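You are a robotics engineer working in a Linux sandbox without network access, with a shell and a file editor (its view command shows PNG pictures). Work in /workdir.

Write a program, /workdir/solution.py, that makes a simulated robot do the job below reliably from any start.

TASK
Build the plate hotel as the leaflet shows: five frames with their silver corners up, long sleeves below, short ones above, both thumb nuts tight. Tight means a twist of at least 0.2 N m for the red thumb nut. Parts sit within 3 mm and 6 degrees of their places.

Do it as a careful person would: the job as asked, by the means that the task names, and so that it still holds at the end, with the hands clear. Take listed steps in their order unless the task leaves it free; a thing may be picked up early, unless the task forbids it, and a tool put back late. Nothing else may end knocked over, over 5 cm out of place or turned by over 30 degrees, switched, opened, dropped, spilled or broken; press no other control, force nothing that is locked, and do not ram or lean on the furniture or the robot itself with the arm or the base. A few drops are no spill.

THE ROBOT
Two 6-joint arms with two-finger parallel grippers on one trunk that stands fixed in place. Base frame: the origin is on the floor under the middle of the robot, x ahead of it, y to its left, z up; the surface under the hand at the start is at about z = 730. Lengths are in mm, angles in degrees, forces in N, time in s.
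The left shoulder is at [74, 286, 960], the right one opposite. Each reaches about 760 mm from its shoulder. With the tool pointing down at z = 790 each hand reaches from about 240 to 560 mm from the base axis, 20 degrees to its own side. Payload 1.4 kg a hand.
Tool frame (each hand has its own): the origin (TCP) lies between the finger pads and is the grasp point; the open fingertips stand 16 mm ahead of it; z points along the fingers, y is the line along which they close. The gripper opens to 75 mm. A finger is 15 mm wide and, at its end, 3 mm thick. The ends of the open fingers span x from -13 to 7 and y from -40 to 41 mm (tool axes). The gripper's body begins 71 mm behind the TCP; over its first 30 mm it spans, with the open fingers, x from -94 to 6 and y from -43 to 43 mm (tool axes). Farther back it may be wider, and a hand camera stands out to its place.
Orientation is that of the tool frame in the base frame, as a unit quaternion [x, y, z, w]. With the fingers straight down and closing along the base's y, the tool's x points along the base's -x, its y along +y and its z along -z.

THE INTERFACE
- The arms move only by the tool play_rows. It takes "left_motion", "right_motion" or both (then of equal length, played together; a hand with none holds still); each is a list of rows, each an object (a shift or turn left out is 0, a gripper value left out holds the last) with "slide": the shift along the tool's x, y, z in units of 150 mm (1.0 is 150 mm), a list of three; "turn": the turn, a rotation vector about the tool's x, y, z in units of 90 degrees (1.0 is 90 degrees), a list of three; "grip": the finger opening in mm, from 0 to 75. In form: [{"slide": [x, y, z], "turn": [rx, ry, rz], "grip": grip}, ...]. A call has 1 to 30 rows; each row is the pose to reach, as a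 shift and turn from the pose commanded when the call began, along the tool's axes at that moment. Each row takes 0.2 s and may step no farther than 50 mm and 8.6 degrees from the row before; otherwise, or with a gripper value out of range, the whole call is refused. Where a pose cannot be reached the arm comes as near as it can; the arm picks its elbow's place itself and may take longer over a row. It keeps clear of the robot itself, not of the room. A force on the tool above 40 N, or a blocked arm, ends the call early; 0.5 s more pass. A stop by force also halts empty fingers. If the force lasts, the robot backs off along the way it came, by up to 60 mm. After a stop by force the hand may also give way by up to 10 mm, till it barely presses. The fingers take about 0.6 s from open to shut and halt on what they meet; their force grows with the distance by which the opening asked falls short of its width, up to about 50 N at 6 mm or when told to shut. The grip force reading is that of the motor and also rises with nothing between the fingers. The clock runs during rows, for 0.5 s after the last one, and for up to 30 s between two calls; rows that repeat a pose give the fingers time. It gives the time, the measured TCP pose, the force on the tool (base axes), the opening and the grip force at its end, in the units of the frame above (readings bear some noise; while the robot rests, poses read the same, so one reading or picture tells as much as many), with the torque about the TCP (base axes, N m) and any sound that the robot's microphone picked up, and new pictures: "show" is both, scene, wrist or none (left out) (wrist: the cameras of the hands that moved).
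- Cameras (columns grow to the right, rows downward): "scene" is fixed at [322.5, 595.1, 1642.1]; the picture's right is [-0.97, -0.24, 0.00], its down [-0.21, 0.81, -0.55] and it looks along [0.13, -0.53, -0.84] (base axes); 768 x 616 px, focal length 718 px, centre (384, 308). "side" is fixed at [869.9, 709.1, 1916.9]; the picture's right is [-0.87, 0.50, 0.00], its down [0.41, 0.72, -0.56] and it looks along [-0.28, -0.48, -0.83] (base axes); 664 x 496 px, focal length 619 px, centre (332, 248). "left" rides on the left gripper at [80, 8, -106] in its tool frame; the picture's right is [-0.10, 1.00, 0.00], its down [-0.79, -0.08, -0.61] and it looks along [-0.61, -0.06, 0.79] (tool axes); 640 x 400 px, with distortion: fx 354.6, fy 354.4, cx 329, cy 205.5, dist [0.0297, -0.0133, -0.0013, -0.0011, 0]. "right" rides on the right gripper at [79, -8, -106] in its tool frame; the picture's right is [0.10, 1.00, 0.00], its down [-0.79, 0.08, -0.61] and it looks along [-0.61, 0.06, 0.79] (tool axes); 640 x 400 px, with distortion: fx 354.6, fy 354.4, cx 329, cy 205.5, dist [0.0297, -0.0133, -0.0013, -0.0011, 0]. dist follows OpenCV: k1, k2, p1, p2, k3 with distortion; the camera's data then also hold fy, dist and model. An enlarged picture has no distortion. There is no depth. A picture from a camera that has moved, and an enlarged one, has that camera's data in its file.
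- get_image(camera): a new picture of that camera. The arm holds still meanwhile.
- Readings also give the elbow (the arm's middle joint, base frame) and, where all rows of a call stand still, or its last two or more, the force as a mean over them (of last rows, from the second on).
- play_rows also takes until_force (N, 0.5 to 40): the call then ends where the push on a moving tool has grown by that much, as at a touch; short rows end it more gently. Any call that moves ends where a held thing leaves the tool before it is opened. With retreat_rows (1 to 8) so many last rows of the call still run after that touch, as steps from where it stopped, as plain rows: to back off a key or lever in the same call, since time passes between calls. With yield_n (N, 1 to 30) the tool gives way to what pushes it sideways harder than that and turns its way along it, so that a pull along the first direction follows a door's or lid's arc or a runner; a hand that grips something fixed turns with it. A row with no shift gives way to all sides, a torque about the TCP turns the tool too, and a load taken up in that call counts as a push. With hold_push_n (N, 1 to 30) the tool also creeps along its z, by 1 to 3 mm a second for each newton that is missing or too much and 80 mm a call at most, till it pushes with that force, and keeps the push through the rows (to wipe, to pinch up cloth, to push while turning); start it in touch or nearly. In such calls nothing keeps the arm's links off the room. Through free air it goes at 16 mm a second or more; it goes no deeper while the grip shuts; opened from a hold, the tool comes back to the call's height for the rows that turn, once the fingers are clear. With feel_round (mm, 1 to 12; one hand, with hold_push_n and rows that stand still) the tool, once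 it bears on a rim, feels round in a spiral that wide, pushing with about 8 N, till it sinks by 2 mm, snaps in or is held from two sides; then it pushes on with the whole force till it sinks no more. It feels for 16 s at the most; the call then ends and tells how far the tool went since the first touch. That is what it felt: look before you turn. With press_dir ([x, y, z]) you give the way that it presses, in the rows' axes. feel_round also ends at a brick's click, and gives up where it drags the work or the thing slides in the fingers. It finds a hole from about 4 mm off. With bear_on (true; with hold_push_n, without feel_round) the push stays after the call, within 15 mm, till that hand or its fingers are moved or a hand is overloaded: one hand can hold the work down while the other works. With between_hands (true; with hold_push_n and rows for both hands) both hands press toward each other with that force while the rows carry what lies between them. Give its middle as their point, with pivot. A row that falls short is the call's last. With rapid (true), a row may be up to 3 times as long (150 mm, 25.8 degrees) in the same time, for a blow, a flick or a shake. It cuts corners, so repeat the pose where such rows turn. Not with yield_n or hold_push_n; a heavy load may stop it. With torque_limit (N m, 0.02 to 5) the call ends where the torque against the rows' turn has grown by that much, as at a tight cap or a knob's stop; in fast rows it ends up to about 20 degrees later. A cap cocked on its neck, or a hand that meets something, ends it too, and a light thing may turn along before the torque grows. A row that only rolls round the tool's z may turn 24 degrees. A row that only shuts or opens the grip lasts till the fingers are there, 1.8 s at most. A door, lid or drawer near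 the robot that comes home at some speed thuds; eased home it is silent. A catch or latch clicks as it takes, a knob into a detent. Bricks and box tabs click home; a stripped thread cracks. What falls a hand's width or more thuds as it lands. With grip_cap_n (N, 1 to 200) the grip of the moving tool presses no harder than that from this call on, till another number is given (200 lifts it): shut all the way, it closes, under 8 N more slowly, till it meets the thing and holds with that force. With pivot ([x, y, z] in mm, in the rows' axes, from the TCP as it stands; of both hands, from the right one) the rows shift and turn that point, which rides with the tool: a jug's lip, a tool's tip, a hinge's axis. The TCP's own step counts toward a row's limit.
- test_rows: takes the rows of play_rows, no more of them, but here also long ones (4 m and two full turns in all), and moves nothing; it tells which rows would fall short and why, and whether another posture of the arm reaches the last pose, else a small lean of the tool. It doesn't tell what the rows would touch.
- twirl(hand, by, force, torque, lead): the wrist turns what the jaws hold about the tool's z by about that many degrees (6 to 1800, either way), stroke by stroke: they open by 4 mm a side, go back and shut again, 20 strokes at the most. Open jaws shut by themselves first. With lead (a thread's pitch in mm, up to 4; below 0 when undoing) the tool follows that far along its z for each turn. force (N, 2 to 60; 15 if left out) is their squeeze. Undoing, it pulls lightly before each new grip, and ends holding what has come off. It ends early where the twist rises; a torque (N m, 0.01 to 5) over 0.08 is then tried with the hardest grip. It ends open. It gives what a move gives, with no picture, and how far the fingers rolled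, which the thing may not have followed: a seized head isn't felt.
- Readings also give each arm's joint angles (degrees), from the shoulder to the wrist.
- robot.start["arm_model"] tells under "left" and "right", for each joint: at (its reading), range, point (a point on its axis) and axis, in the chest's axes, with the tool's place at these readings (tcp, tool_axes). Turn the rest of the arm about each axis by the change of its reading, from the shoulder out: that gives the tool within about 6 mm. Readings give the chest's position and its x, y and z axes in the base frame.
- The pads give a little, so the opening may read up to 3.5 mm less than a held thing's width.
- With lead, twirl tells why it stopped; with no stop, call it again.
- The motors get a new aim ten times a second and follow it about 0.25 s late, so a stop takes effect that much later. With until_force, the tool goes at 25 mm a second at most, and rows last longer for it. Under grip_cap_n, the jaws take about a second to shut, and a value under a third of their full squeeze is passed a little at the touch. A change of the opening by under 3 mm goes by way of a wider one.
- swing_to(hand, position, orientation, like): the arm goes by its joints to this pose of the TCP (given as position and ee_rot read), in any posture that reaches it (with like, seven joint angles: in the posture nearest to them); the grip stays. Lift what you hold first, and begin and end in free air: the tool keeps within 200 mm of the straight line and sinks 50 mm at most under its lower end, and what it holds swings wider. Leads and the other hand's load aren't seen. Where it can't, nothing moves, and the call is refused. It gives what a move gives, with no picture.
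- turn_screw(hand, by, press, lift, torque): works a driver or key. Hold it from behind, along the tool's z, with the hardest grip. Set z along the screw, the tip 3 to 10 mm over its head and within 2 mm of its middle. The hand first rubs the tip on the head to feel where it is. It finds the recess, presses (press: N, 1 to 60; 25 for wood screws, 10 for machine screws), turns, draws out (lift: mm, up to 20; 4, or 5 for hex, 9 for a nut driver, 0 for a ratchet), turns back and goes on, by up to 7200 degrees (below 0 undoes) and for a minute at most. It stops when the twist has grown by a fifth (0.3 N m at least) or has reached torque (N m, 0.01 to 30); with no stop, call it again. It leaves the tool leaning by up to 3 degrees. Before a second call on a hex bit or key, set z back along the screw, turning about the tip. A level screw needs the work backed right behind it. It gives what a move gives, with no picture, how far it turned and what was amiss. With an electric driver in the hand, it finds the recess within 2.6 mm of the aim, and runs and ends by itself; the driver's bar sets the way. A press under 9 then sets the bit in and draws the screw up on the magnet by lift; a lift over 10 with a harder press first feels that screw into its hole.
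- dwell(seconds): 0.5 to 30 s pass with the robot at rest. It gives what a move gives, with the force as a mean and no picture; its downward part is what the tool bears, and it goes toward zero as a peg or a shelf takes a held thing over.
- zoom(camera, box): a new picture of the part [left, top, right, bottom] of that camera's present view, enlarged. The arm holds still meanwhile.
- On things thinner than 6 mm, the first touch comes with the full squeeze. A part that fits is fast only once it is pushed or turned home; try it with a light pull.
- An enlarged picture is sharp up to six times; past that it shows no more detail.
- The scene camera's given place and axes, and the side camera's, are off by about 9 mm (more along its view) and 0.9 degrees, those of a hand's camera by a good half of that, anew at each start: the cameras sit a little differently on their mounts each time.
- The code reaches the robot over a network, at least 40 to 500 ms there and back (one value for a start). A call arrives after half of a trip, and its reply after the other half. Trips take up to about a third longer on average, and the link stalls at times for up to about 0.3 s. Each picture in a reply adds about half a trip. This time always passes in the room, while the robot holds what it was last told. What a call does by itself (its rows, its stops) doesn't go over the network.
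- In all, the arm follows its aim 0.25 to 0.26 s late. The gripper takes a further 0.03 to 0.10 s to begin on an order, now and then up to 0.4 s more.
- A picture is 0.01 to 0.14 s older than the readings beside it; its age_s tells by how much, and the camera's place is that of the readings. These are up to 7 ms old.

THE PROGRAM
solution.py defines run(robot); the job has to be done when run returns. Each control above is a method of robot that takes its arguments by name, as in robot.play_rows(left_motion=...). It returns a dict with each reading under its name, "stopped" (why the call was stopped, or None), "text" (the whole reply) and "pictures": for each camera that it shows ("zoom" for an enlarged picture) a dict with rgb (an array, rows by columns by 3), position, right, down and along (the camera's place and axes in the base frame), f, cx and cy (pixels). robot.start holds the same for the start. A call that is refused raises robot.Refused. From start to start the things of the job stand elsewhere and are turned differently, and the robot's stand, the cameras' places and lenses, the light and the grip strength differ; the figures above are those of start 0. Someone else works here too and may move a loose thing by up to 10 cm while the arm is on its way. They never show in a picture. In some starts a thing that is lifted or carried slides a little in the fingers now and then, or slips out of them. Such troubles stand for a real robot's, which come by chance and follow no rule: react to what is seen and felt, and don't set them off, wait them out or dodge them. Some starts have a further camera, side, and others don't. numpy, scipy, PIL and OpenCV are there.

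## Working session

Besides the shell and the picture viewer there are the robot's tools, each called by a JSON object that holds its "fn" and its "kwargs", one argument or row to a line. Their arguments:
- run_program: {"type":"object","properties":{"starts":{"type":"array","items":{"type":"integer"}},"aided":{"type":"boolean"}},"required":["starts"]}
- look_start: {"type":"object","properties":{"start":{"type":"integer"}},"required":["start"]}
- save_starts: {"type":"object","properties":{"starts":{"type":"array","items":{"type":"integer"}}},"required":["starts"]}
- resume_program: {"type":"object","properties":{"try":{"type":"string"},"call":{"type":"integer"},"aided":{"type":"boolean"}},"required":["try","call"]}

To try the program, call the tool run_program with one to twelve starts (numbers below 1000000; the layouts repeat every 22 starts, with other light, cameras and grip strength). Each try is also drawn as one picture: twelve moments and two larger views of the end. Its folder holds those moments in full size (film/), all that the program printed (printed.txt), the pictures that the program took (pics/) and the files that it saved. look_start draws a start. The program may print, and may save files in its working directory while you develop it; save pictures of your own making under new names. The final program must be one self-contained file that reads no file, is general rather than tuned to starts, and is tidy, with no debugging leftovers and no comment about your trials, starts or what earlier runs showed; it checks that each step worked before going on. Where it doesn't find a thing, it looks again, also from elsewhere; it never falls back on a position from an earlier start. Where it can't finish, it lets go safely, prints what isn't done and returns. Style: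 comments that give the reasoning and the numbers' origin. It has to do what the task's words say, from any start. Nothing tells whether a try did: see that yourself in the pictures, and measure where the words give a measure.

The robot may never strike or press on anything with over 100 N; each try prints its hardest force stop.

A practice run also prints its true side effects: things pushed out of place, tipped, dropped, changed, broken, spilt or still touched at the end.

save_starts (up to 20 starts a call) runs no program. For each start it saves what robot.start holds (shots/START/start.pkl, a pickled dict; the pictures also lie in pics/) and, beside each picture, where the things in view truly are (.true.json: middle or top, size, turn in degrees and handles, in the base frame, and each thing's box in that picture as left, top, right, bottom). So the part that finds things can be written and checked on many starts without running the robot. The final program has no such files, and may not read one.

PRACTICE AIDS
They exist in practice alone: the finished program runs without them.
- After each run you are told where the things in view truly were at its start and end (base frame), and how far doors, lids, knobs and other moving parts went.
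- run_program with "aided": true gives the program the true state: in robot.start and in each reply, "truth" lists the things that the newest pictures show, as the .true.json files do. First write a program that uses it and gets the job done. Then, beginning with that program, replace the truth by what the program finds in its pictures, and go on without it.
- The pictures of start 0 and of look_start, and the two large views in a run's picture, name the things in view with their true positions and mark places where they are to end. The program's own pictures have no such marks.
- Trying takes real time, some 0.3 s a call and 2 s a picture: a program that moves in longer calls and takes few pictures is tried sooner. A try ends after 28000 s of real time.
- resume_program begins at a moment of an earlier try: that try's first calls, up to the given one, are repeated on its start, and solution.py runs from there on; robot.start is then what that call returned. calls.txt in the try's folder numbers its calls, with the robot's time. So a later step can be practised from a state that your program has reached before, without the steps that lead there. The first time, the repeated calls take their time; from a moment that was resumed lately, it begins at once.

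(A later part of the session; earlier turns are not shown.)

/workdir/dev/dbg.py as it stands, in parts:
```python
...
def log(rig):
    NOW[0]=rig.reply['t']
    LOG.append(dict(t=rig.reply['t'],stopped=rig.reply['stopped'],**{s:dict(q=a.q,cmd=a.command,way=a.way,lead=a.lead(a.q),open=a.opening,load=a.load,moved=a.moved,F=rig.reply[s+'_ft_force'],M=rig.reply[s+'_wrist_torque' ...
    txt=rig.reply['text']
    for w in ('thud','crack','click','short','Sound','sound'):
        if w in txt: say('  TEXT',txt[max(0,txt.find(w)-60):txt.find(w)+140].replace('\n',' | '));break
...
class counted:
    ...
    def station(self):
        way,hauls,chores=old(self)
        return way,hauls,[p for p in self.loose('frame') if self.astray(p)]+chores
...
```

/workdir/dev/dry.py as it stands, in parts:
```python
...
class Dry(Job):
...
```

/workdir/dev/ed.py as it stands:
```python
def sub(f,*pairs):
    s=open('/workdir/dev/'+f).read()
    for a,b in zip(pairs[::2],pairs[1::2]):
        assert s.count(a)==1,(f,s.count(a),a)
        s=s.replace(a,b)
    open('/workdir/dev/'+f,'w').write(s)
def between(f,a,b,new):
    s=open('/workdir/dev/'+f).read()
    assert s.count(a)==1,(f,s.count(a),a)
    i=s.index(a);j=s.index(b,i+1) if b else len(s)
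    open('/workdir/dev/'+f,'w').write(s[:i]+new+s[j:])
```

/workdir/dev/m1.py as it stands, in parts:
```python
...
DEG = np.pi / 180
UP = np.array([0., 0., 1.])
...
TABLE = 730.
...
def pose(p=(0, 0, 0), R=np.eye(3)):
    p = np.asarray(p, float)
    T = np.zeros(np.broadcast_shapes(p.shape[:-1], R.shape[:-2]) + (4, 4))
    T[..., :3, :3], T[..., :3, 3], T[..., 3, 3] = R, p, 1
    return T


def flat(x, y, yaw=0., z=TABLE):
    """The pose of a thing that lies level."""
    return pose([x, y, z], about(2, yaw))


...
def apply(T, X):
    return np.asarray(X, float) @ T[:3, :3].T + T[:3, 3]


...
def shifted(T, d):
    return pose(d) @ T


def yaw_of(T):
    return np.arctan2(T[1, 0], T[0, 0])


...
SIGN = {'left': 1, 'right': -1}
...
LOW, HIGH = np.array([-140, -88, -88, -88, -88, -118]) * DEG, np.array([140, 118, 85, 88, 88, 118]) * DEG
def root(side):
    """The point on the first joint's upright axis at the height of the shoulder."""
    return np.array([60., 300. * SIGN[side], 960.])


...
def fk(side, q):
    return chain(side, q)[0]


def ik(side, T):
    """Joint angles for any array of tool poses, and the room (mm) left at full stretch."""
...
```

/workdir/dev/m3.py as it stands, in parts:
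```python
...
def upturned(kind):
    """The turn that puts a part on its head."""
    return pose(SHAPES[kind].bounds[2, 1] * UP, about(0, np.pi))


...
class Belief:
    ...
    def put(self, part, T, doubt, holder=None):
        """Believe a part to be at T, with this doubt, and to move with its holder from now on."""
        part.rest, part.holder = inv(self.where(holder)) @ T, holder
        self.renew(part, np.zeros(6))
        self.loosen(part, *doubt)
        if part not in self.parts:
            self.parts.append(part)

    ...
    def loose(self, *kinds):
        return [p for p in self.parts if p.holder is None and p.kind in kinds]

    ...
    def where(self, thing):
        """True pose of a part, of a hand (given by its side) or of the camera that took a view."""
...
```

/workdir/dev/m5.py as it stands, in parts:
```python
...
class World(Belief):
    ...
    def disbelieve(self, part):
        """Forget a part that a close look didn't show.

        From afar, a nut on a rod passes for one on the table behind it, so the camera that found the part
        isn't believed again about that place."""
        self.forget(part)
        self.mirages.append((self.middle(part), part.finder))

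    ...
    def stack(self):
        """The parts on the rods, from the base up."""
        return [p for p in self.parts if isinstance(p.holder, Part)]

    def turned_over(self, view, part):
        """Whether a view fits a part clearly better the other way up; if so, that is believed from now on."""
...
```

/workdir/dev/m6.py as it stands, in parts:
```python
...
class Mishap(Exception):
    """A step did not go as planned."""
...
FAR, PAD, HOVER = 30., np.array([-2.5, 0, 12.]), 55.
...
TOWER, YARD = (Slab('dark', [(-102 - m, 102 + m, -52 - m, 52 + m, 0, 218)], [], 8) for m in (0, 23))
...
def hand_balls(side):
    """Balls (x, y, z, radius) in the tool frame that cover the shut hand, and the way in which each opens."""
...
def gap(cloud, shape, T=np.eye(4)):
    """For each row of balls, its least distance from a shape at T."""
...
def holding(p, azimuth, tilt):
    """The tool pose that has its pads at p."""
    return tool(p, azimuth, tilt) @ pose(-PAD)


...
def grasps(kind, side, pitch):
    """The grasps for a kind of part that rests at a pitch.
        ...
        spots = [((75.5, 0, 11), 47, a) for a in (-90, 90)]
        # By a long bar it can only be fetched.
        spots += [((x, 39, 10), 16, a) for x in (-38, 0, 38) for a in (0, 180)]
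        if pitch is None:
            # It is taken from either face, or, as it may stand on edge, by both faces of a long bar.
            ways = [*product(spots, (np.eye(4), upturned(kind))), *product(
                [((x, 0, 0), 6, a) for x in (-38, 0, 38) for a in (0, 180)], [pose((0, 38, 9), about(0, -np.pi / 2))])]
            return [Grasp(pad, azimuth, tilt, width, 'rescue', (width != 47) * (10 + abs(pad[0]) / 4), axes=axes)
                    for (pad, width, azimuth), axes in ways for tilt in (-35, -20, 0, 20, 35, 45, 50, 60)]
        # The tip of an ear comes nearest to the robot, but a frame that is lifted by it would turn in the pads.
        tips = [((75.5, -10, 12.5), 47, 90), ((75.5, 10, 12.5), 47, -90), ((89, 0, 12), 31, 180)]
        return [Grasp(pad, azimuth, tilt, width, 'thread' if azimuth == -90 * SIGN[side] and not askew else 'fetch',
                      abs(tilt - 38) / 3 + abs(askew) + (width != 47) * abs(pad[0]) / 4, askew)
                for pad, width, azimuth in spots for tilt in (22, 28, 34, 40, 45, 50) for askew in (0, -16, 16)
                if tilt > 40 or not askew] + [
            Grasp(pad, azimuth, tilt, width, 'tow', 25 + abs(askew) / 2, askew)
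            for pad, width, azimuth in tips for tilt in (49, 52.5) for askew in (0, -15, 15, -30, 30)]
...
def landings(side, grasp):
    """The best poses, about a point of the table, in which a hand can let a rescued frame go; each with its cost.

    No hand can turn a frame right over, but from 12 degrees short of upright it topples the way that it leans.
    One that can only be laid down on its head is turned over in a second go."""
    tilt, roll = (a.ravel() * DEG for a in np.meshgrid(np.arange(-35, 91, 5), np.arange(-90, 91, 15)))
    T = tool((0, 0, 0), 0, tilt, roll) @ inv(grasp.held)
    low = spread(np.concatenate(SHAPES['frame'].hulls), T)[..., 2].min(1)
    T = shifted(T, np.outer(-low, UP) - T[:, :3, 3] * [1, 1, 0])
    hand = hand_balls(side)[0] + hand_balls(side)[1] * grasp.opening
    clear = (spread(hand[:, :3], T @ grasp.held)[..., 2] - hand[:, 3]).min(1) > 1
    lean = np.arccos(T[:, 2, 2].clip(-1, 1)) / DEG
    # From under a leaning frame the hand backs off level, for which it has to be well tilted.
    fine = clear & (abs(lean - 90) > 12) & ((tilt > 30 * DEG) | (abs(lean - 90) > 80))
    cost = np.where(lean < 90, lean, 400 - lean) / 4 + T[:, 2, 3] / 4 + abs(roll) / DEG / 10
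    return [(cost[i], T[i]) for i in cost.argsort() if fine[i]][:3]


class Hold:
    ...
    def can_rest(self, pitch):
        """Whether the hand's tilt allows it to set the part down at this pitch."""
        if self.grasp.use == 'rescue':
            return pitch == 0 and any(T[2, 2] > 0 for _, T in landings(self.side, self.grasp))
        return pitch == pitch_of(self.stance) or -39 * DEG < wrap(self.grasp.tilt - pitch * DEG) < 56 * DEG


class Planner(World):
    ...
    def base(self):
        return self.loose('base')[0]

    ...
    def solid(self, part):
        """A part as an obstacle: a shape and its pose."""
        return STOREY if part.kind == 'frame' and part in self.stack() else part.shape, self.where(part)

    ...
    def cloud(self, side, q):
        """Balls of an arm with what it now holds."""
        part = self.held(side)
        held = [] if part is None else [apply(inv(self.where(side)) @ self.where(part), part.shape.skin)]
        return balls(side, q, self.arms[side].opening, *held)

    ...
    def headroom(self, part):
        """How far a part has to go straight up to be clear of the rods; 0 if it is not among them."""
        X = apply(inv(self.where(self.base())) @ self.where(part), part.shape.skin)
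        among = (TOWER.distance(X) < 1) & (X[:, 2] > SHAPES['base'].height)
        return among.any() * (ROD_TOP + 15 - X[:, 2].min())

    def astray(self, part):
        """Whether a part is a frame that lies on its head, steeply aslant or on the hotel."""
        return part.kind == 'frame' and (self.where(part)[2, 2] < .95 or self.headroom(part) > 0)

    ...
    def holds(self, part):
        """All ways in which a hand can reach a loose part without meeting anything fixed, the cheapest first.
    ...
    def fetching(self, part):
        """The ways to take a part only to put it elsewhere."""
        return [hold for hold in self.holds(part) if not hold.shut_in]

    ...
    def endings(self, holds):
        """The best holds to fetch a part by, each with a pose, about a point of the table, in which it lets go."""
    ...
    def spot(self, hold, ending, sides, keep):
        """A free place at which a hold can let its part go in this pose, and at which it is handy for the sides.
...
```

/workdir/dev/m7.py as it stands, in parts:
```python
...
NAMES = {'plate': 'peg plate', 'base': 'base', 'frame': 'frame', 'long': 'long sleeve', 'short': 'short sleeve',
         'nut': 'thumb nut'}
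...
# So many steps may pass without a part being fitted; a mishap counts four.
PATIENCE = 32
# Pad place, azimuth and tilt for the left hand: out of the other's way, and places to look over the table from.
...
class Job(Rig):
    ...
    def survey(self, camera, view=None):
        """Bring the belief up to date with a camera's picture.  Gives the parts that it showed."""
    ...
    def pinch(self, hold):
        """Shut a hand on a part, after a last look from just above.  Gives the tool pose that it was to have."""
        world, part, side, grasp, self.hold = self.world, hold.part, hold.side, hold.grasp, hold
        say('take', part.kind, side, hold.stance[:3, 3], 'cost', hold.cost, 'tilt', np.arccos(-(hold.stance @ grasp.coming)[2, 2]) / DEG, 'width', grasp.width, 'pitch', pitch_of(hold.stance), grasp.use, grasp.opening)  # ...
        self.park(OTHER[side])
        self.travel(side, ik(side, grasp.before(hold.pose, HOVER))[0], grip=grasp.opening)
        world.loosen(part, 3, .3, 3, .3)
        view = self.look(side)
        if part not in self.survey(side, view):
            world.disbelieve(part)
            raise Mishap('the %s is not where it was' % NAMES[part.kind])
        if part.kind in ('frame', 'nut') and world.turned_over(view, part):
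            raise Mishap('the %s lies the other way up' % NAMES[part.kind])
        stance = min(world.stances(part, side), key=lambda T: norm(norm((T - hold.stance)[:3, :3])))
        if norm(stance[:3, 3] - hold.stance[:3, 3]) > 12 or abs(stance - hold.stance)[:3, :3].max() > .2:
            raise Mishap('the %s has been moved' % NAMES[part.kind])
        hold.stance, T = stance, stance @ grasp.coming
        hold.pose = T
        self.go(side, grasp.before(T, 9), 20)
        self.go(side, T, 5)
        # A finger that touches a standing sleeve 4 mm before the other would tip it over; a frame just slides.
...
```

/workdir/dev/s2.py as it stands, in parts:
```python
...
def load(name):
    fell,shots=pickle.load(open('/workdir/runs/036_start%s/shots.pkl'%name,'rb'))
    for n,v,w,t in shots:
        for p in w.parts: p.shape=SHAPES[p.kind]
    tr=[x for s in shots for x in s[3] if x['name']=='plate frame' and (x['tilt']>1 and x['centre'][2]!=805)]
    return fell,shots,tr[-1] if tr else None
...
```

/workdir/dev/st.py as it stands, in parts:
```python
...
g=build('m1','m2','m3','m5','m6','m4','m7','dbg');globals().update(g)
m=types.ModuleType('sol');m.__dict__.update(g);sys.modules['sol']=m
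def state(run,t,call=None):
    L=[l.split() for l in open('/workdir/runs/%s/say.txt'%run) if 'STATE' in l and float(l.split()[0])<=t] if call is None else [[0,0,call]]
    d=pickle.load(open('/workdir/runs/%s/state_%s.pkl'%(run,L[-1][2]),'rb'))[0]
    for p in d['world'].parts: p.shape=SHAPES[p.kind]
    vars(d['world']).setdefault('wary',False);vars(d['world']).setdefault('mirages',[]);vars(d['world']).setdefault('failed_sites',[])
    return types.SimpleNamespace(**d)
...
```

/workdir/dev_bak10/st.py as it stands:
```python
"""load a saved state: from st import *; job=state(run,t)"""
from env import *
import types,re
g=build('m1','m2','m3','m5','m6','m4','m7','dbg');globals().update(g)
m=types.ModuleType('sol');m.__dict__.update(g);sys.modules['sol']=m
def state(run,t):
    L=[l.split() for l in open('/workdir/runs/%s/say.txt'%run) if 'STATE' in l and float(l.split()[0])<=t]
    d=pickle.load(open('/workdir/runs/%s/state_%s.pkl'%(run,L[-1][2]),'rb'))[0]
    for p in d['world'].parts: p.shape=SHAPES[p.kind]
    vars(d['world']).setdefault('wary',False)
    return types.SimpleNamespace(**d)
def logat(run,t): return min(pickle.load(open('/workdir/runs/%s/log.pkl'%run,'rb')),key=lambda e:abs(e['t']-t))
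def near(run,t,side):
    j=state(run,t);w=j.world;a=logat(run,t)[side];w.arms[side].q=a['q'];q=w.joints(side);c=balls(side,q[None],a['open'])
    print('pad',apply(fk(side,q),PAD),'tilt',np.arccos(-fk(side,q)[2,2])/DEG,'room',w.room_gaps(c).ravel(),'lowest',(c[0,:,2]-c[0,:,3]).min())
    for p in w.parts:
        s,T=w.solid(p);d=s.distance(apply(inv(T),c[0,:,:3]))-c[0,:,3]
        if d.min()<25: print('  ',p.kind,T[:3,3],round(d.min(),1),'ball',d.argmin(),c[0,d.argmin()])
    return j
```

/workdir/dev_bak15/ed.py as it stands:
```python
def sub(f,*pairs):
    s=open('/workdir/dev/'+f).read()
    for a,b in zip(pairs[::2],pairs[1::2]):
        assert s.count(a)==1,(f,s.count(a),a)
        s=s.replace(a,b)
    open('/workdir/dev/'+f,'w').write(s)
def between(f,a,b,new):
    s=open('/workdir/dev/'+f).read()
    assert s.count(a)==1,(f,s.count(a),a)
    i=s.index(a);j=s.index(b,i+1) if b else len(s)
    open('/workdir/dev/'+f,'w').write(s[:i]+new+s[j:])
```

View /workdir/runs/037_start3083/film.png

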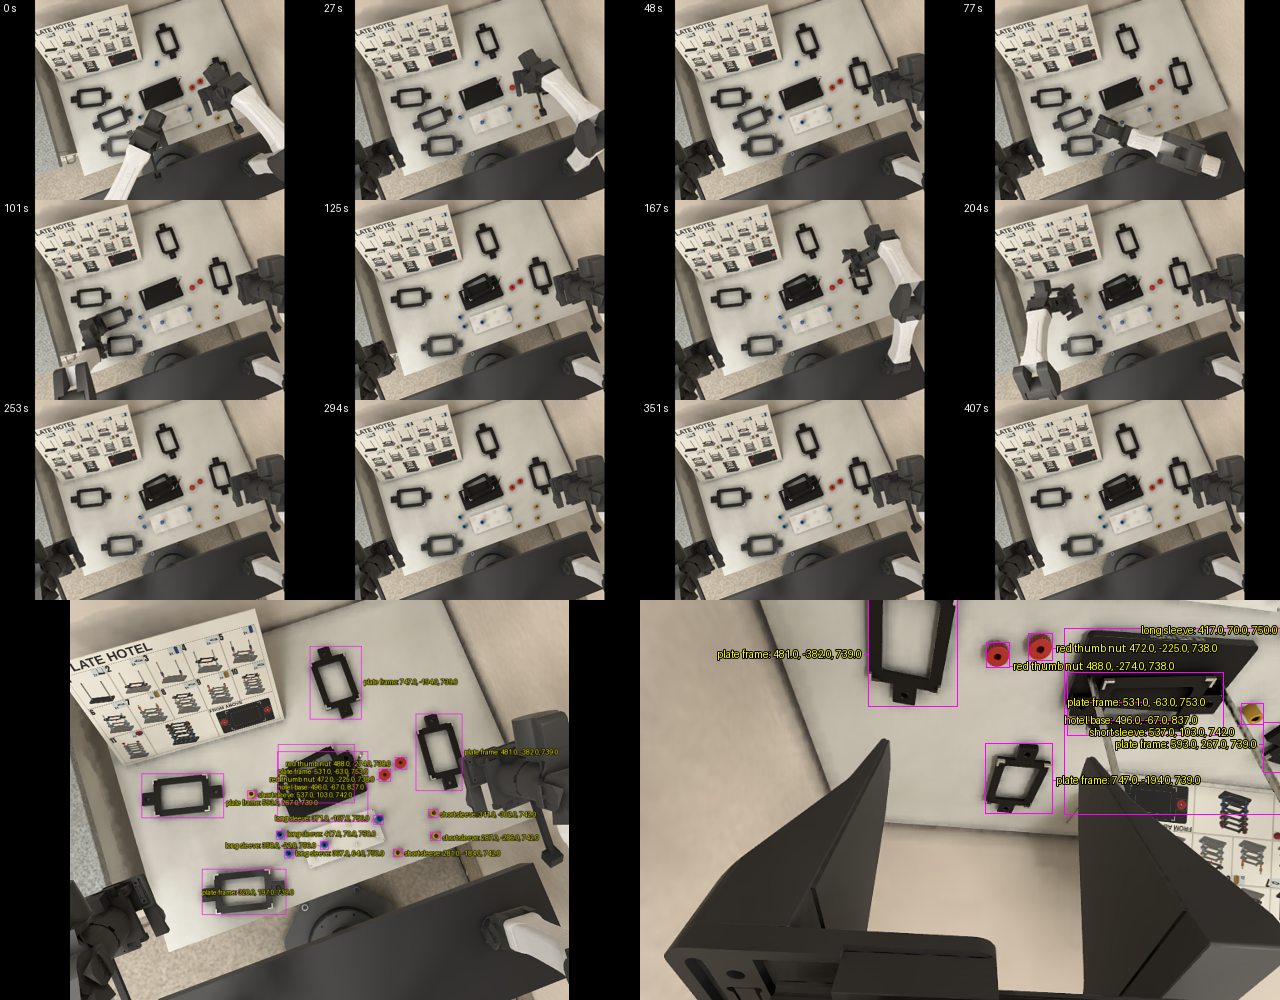

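```bash
cd /workdir/dev; export OMP_NUM_THREADS=1; cat > s10.py <<'E'
from st import *
from collections import Counter
g['OUT'][0]=open('/dev/null','w')
run,call=sys.argv[1],sys.argv[2]
j=state(run,0,call);w=j.world
fs=[p for p in w.loose('frame') if w.astray(p)];print([w.where(p)[:3,3] for p in fs],w.where(w.base())[:3,3],yaw_of(w.where(w.base()))/DEG,w.wary)
w.wary=False
part=fs[0];H=w.holds(part);print(len(H),Counter((h.side,h.grasp.width,h.shut_in,len(h.blockers)) for h in H))
for h in H[:12]:
    print(h.side,h.grasp.width,round(h.cost),h.shut_in,h.pose[:3,3],round(np.arccos(-h.pose[2,2])/DEG),[(p.kind,round(float(gap(h.cloud[None]+[0,0,4,0],*w.solid(p))[0]),1)) for p in [w.base()]+w.stack()],[b.kind for b in h.blockers])
way,hauls,ch=w.station();keep=[(YARD,T) for T in (way[::2] if hauls else way[:1])];print(bool(hauls),len(ch))
for h,e in w.endings(w.fetching(part))[:6]:
    print(h.side,h.grasp.width,round(h.cost),round(np.arccos(e[2,2])/DEG),w.spot(h,e,SIGN,keep) is not None)
E
python3 s10.py 037_start3083 86; grep -a STATE ../runs/037_start3149/say.txt | tail -12
```

```text
[array([524.89, -70.95, 744.03])] [489.14 -73.34 731.44] 91.8318790808943 True
30 Counter({('right', 16, True, 0): 14, ('left', 16, True, 0): 6, ('right', 47, True, 1): 4, ('right', 47, True, 0): 3, ('left', 47, True, 1): 2, ('left', 47, True, 0): 1})
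right 47 15 True [ 525.33 -146.99  763.37] 35 [('base', -34.6)] []
right 47 21 True [506.7    2.85 763.47] 35 [('base', -27.6)] []
left 47 29 True [506.7    2.85 763.47] 35 [('base', -27.6)] []
right 47 29 True [ 527.79 -146.69  765.39] 20 [('base', -22.5)] []
left 16 30 True [484.84 -65.06 759.81] 50 [('base', -28.8)] []
right 16 31 True [486.77 -80.58 765.27] 35 [('base', -17.3)] []
left 16 33 True [484.91 -65.6  760.73] 45 [('base', -30.2)] []
right 16 35 True [487.51 -86.5  759.8 ] 50 [('base', -29.8)] []
right 16 35 True [487.44 -85.95 760.72] 45 [('base', -36.7)] []
right 16 36 True [486.39 -77.53 766.14] 20 [('base', -36.7)] []
right 16 39 True [487.28 -84.64 762.4 ] 35 [('base', -32.5)] []
right 16 40 True [482.08 -42.87 765.29] 35 [('base', -36.3)] []
True 2
 228.1 STATE 135 3 True
 261.5 STATE 151 3 False
 267.9 STATE 156 3 True
 308.0 STATE 181 3 True
 308.0 STATE 182 3 False
 308.0 STATE 184 3 True
 357.1 STATE 209 3 True
 370.4 STATE 213 3 False
 376.9 STATE 216 3 True
 417.6 STATE 241 3 True
 455.1 STATE 258 3 True
 513.3 STATE 301 4 True
```

```bash
cd /workdir/runs/037_start3112; sed -n '/175.3 fetch/,/233.7/p' say.txt | cut -c1-200; ls film; awk '$2>195 && $2<225' calls.txt; ls d0*.jpg | tail -22 | tr '\n' ' '
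```

```text
 175.3 fetch to [ 400.   -240.    800.47] -0.0 72.77
 175.3 take frame left [380.1  224.46 747.97] cost 4.72 tilt 20.03 width 47 pitch 180 rescue 65.0
 189.9     pic 34 left  fi0.96/1.00 |base [1.27 8.64 0.07 1.04]
 189.9   way up frame 0.77 0.53
 194.6    trim [ 0.79 -0.43  0.61] [ 0.07 -0.11 -0.31]
 196.3   shut 46.5 60.4
 200.2     pic 35 left  fr0.95/0.64 |base [1.27 8.64 0.07 1.04] |frame [-2.62  6.52 -0.12  1.29]
 221.2     pic 36 left  fi0.98/1.00 |base [1.27 8.64 0.07 1.04]
 221.2 STATE 106 0 True
 221.2     pic 37 scene  fr!0.28/0.72 fr!0.27/0.72
 221.2 station 0 [569.16   5.75] 90.03 55.47 best 55.47 stay 55.47 []
 221.2 take frame left [513.97 277.78 730.01] cost 6.65 tilt 39.98 width 47 pitch 0 thread 65.0
 233.7     pic 38 left  fi0.95/1.00 |base [1.2  8.64 0.08 1.04]
00_0s.png
01_20s.png
02_48s.png
03_66s.png
04_84s.png
05_100s.png
06_128s.png
07_155s.png
08_177s.png
09_208s.png
10_250s.png
11_291s.png
96 196.3 s play_rows
97 198.2 s play_rows
98 200.2 s play_rows
99 200.4 s get_image
100 208.2 s play_rows
101 210.2 s play_rows
102 212.5 s play_rows
103 214.1 s play_rows
104 219.1 s play_rows
105 221.2 s play_rows
106 221.4 s get_image
107 222.1 s get_image
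d035_left.jpg d036_left.jpg d037_scene.jpg d038_left.jpg d039_left.jpg d040_left.jpg d041_leftrod.jpg d042_rightobs.jpg d043_rightzoom.jpg d044_left.jpg d045_leftrod.jpg d046_rightobs.jpg d047_rightzoom.jpg d048_left.jpg d049_leftrod.jpg d050_rightobs.jpg d051_rightzoom.jpg d052_left.jpg d053_leftrod.jpg d054_rightobs.jpg d055_rightzoom.jpg d056_rightconfirm.jpg 
```

View /workdir/runs/037_start3112/film.png

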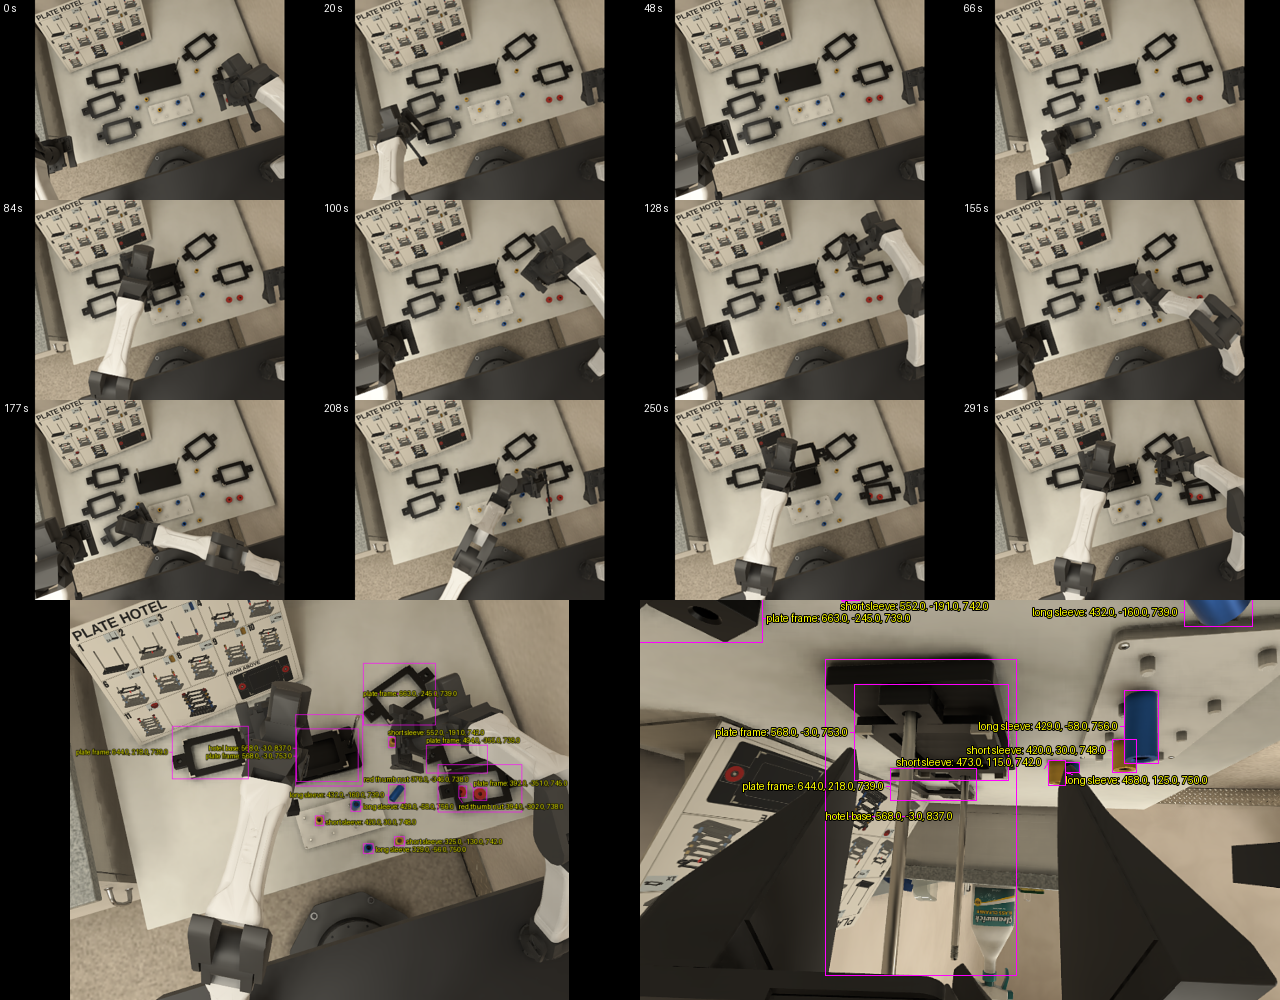

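```bash
cd /workdir/runs/037_start3112; export OMP_NUM_THREADS=1; python3 - <<'E'
import cv2,numpy as np
a=cv2.imread('film/09_208s.png');b=cv2.imread('film/10_250s.png');print(a.shape)
h,w=a.shape[:2]
c=lambda im:cv2.resize(im[int(h*.25):int(h*.65),int(w*.55):w],None,fx=640/(w-int(w*.55)),fy=640/(w-int(w*.55)),interpolation=cv2.INTER_CUBIC)
top=np.hstack([c(a),c(b)])
bot=np.hstack([cv2.resize(cv2.imread(f),(640,400)) for f in('d035_left.jpg','d036_left.jpg')])
cv2.imwrite('/tmp/m.png',np.vstack([top[:,:1280],bot]))
E
cd /workdir/dev; python3 - <<'E'
from st import *
for e in pickle.load(open('/workdir/runs/037_start3112/log.pkl','rb')):
    if 199<e['t']<222:
        T=fk('left',e['left']['q']);print(e['t'],apply(T,PAD),'z',T[:3,2],'y',T[:3,1],e['left']['open'],e['left']['F'])
E
```

```text
(400, 640, 3)
200.2 [357.17 290.81 795.4 ] z [-0.35 -0.09 -0.93] y [-0.28  0.96  0.01] 46.5 [0.1, -0.5, -3.1]
208.2 [ 456.41 -253.89  907.73] z [-0.03 -1.    0.03] y [ 0.87 -0.01  0.5 ] 46.5 [-3.3, 3.3, 0.5]
210.2 [ 455.96 -253.57  859.96] z [-0.03 -1.    0.03] y [ 0.86 -0.01  0.51] 46.5 [-3.2, 3.5, 1.3]
212.5 [ 456.58 -254.28  853.85] z [-0.03 -1.    0.03] y [ 0.86 -0.01  0.51] 46.5 [-4.1, 3.4, 1.3]
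214.1 [ 456.49 -254.58  853.73] z [-0.03 -1.    0.03] y [ 0.86 -0.01  0.51] 65.3 [-0.2, 0.3, -0.6]
219.1 [ 455.05 -177.75  862.23] z [-0.03 -1.    0.  ] y [ 0.88 -0.02  0.48] 65.3 [3.0, -2.5, -4.2]
221.2 [ 452.33 -175.31  899.55] z [-0.03 -1.   -0.02] y [ 0.89 -0.04  0.45] 65.3 [3.7, -2.5, -3.5]
```

View /tmp/m.png

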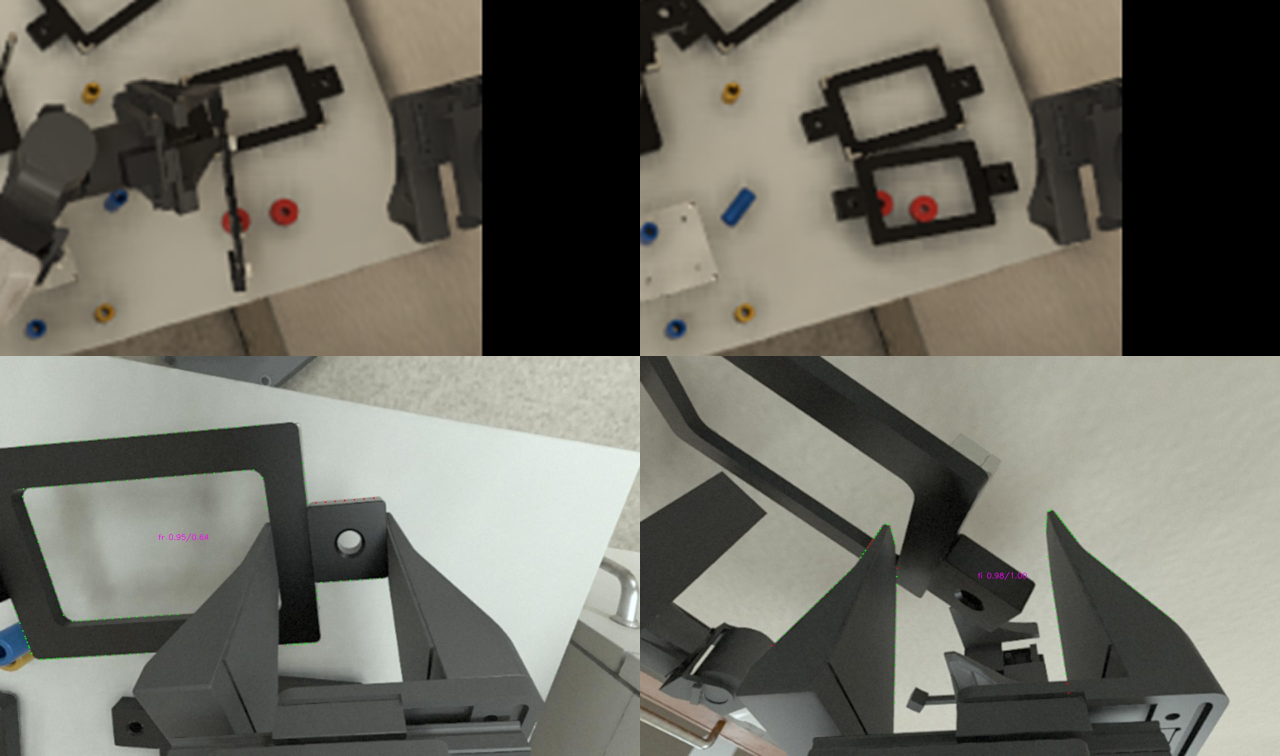

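```bash
cd /workdir/dev; export OMP_NUM_THREADS=1; cat > /tmp/e.py <<'E'
from ed import *
sub('m6.py',"for (pad, width, azimuth), axes in ways for tilt in (-35, -20, 0, 20, 35, 45, 50, 60)]","for (pad, width, azimuth), axes in ways for tilt in (-42, -38, -20, 0, 20, 35, 45, 50, 60)]")
sub('m6.py',"np.meshgrid(np.arange(-35, 91, 5), np.arange(-90, 91, 15)))","np.meshgrid(np.arange(-42, 91), np.arange(-90, 91, 15)))")
sub('m6.py',"""    fine = clear & (abs(lean - 90) > 12) & ((tilt > 30 * DEG) | (abs(lean - 90) > 80))
""","""    fine = clear & (abs(lean - 90) > 12) & ((tilt > 30 * DEG) | (abs(lean - 90) > 80))
    # A steep frame has to stand on a long edge, or it would stay hanging on the finger that is in its window.
    fine &= (abs(lean - 90) > 65) | (roll == 0) & (abs(T[:, 2, 0]) < .1)
""")
sub('m7.py',"""        if part not in self.survey(side, view):
            world.disbelieve(part)
            raise Mishap('the %s is not where it was' % NAMES[part.kind])
        if part.kind in ('frame', 'nut') and world.turned_over(view, part):
""","""        # Against the dark hotel a frame shows too few edges for one view to overrule the look from all round.
        plain = part.kind != 'frame' or world.headroom(part) == 0
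        if part not in self.survey(side, view) and (plain or part not in world.parts):
            world.disbelieve(part)
            raise Mishap('the %s is not where it was' % NAMES[part.kind])
        if plain and part.kind in ('frame', 'nut') and world.turned_over(view, part):
""")
sub('m7.py',"PATIENCE = 32","PATIENCE = 44")
E
PYTHONPATH=. python3 /tmp/e.py
cat > s11.py <<'E'
from st import *
for gr in grasps('frame','left',None):
    L=landings('left',gr)
    if L and abs(L[0][1][2,2])<.9:
        for c,T in L:
            t=T@gr.held;print(gr.width,round(gr.tilt/DEG),round(c,1),'lean',round(np.arccos(T[2,2])/DEG),'tilt',round(np.arccos(-t[2,2])/DEG),'roll',round(np.arcsin(t[2,1])/DEG),'pad',apply(t,PAD)[2].round())
E
time python3 s11.py | sort | uniq -c
(OVER=1 timeout 300 python3 dry.py 14 3 > /tmp/o14.txt 2>&1 &); OVER=1 timeout 300 python3 dry.py 5 10; cat /tmp/o14.txt; grep -a "fetch to\|rescue" /tmp/dry_5.txt | head -30
```

```text
      2 47 -42 29.4 lean 74 tilt 64 roll 0 pad 45.0
      2 47 -42 29.7 lean 75 tilt 63 roll 0 pad 46.0
      2 47 -42 30.0 lean 76 tilt 62 roll 0 pad 46.0
5 FAIL  a frame cannot be fetched. 368s cpu241 BASE519,30,-89@90,90 Lf40 Rl38 Ll38 Lf40 Rl38 Ll38 Rf40 Rs38 Ls38 ! ! ! ! !
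14 FAIL  a frame cannot be fetched. 368s cpu247 BASE554,0,-89@90,90 Lf40 Rl38 Ll38 Lf40 Rl38 Ll38 Rf40 Rs38 Ls38 ! ! ! ! !
real	0m2.086s
user	0m1.531s
sys	0m0.544s
```

```bash
cd /workdir/dev; for n in 29 32 52 54 92 100 102 103 104 107 108 114 118 124 136 146 158 168; do echo "--$n: $(cat hook_$n.py | tr '\n' ' ' | cut -c1-260)"; done
```

```text
--29: def hook(job):     old=Job.step;n=[0]     def step(self):         n[0]+=1;w=self.world         if w.missing() and not self.searched: return self.search('frame')         far=max(w.loose('frame'),key=lambda p:min(bearing(s,w.middle(p))[0] for s in SIGN));say('fa
--32: def hook(job): STOP[0]=1;drop_once([0,0,-2],2.4,84) 
--52: def hook(job): STOP[0]=1;ORDER[0]='nut';drop_once([3.5,0,-2]) 
--54: def hook(job): STOP[0]=1;drop_once([0,0,-2],2.4,-84) 
--92: def hook(job): STOP[0]=6 
--100: def hook(job): STOP[0]=1 
--102: def hook(job):     w=job.world;old=Job.step;loose=World.loose;ORDER[:]=['nut']*15     Planner.loose=lambda self,*k:[p for p in loose(self,*k) if p.kind!='nut' or k!=('nut',) or self.middle(p)[1]>-300]     def report(tag,part):         T=w.where(part);say('HOOK
--103: def hook(job): STOP[0]=1 
--104: def hook(job): STOP[0]=1 
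--107: def hook(job): STOP[0]=1 
--108: def hook(job):     n=[0];old=Job.step     def step(self):         w=self.world;self.hold=None;self.survey('scene');n[0]+=1         for a in self.arms.values(): a.astray=True         if n[0]>6: raise SystemExit         roll=(35,45,55)[n[0]%3];w.site=w.where(w.b
--114: def hook(job): STOP[0]=6 
--118: def hook(job):     n=[0];old=Job.step     def step(self):         w=self.world;self.hold=None;self.survey('scene');n[0]+=1         for a in self.arms.values(): a.astray=True         if n[0]>6: raise SystemExit         roll=(35,45,55)[n[0]%3];w.site=w.where(w.b
--124: def hook(job):     w=job.world;old=Job.step;loose=World.loose;ORDER[:]=['nut']*15     Planner.loose=lambda self,*k:[p for p in loose(self,*k) if p.kind!='nut' or k!=('nut',) or self.middle(p)[1]>-300]     def report(tag,part):         T=w.where(part);say('HOOK
--136: def hook(job): STOP[0]=6 
--146: def hook(job):     w=job.world;old=Job.step;loose=World.loose;ORDER[:]=['nut']*15     Planner.loose=lambda self,*k:[p for p in loose(self,*k) if p.kind!='nut' or k!=('nut',) or self.middle(p)[1]>-300]     def report(tag,part):         T=w.where(part);say('HOOK
--158: def hook(job): STOP[0]=6 
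--168: def hook(job):     w=job.world;old=Job.step;loose=World.loose;ORDER[:]=['nut']*15     Planner.loose=lambda self,*k:[p for p in loose(self,*k) if p.kind!='nut' or k!=('nut',) or self.middle(p)[1]>-300]     def report(tag,part):         T=w.where(part);say('HOOK
```

```bash
cd /workdir/dev; export OMP_NUM_THREADS=1; pkill -f dry.py; cat > s12.py <<'E'
from st import *
# where can a hand pick at tilt t (pad 7 above the table) and release at 63?
for tilt in (-42,-38,-35,63):
    out=[]
    for d in range(150,700,25):
        row=[]
        for aside in (0,30,60,90,120,180):
            p=root('left')*[1,1,0]+[d*np.cos(-.4),d*np.sin(-.4),TABLE+(46 if tilt>0 else 7)]
            T=holding(p,-.4+aside*DEG,tilt*DEG)
            Ts=np.array([T,T@pose(-55*UP),shifted(T,55*UP)])
            q,room=ik('left',Ts);spare=np.minimum(q-LOW,HIGH-q).min(-1)/DEG
            ok=(room>7)&(spare>4)&(abs(q[:,4])<65*DEG)
            row.append('%s'%(''.join('x' if o else '.' for o in ok)))
        out.append('%d:%s'%(d,' '.join(row)))
    print(tilt,' | '.join(o for o in out if 'x' in o))
print(LOW/DEG,HIGH/DEG)
E
python3 s12.py
```

```text
-42 150:xxx xxx xxx xxx xxx ... | 175:xxx xxx xxx xxx xxx ... | 200:xxx xxx xxx xxx xxx ... | 225:xxx xxx xxx xxx xxx ... | 250:x.x x.x xxx xxx xxx ... | 275:x.. x.x xxx xxx xxx ... | 300:... x.. xxx xxx xxx ... | 325:... ... x.x xxx xxx ... | 350:... ... x.x xxx xxx ... | 375:... ... ... xxx xxx ... | 400:... ... ... xxx xxx ... | 425:... ... ... xxx xxx ... | 450:... ... ... xxx xxx ... | 475:... ... ... x.x xxx ... | 500:... ... ... ... xxx ... | 525:... ... ... ... xxx ... | 550:... ... ... ... xxx ... | 575:... ... ... ... xxx ... | 600:... ... ... ... xxx ...
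-38 150:xxx xxx xxx xxx xxx ... | 175:xxx xxx xxx xxx xxx ... | 200:xxx xxx xxx xxx xxx ... | 225:xxx xxx xxx xxx xxx ... | 250:xxx xxx xxx xxx xxx ... | 275:x.x x.x xxx xxx xxx ... | 300:x.. x.x xxx xxx xxx ... | 325:... ... xxx xxx xxx ... | 350:... ... x.x xxx xxx ... | 375:... ... x.. xxx xxx ... | 400:... ... ... xxx xxx ... | 425:... ... ... xxx xxx ... | 450:... ... ... xxx xxx ... | 475:... ... ... xxx xxx ... | 500:... ... ... ... xxx ... | 525:... ... ... ... xxx ... | 550:... ... ... ... xxx ... | 575:... ... ... ... xxx ... | 600:... ... ... ... xxx ...
-35 150:xxx xxx xxx xxx xxx ... | 175:xxx xxx xxx xxx xxx ... | 200:xxx xxx xxx xxx xxx ... | 225:xxx xxx xxx xxx xxx ... | 250:xxx xxx xxx xxx xxx ... | 275:x.x xxx xxx xxx xxx ... | 300:x.. x.x xxx xxx xxx ... | 325:... x.. xxx xxx xxx ... | 350:... ... xxx xxx xxx ... | 375:... ... x.x xxx xxx ... | 400:... ... x.. xxx xxx ... | 425:... ... ... xxx xxx ... | 450:... ... ... xxx xxx ... | 475:... ... ... xxx xxx ... | 500:... ... ... ... xxx ... | 525:... ... ... ... xxx ... | 550:... ... ... ... xxx ... | 575:... ... ... ... xxx ... | 600:... ... ... ... .x. ...
63 200:... .x. ... ... ... ... | 225:... ... x.x ... ... ... | 250:... ... x.x ... ... ... | 275:... ... x.x ... ... ... | 300:... x.x xxx ... ... ... | 325:... xxx xxx ... ... ... | 350:x.x xxx xxx ... ... ... | 375:x.x xxx xxx ... ... ... | 400:xxx xxx xxx ... ... ... | 425:xxx xxx xxx ... ... ... | 450:xxx xxx xxx ... ... ... | 475:xxx xxx xxx ... ... ... | 500:xxx xxx xxx ... ... ... | 525:xxx xxx xxx ... ... ... | 550:xxx xxx xxx ... ... ... | 575:xxx xxx xxx ... ... ... | 600:xxx xxx xxx ... ... ... | 625:xxx xxx .x. ... ... ... | 650:xxx xxx ... ... ... ... | 675:xxx xxx ... ... ... ...
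[-140.  -88.  -88.  -88.  -88. -118.] [140. 118.  85.  88.  88. 118.]
```

```bash
cd /workdir/dev; export OMP_NUM_THREADS=1; grep -n -A6 "def upturned" m3.py; cat > s13.py <<'E'
import os,sys
os.environ['OVER']='1'
from dry import *
g['OUT'][0]=open('/dev/null','w')
j=Dry(5);w=j.world;part=w.loose('frame')[0]
w.parts=[p for p in w.parts if p is part or p.kind in('plate','base')];w.put(w.base(),flat(519,30,np.pi/2),(0,))
for gr in grasps('frame','left',None):
    if gr.width==47 and gr.tilt<-.7:
        T=flat(0,0,0)@upturned('frame')@gr.held;h=hand_balls('left')[0]+hand_balls('left')[1]*gr.opening
        print('pad',apply(T,PAD),'z',T[:3,2],'low',(apply(T,h[:,:3])[:,2]-h[:,3]).min())
for x,y in ((320,300),(400,280),(480,300),(360,140)):
    row=[]
    for yaw in range(0,180,15):
        w.put(part,flat(x,y,yaw*DEG)@upturned('frame'),(0,));t0=time.time()
        H=[h for h in w.fetching(part) if h.can_rest(0)]
        row.append('%d:%s'%(yaw,'%s%d'%(H[0].side[0],H[0].cost) if H else '-'))
    print(x,y,' '.join(row),time.time()-t0)
E
timeout 200 python3 s13.py
```

```text
170:def upturned(kind):
171-    """The turn that puts a part on its head."""
172-    return pose(SHAPES[kind].bounds[2, 1] * UP, about(0, np.pi))
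173-
174-
175-# The robot's own trunk, a table-like plate behind the work.
176-TRUNK = np.array([[-100., 175.], [-430., 430.], [810., 895.]])
pad [ 75.5  -0.  737. ] z [-0.   -0.67  0.74] low 556.1857510851171
pad [ 75.5  -0.  741. ] z [-0.    0.67 -0.74] low 733.2964849045122
pad [ 75.5  -0.  737. ] z [-0.    0.67  0.74] low 556.1857510851171
pad [ 75.5   0.  741. ] z [-0.   -0.67 -0.74] low 733.2964849045122
320 300 0:- 15:- 30:- 45:- 60:- 75:- 90:- 105:- 120:- 135:- 150:- 165:- 0.06884098052978516
400 280 0:- 15:- 30:- 45:- 60:- 75:- 90:- 105:- 120:- 135:- 150:- 165:- 0.07309985160827637
480 300 0:- 15:- 30:- 45:- 60:- 75:- 90:- 105:- 120:- 135:- 150:- 165:- 0.08408546447753906
360 140 0:- 15:- 30:- 45:- 60:- 75:- 90:- 105:- 120:- 135:- 150:- 165:- 0.08835864067077637
```

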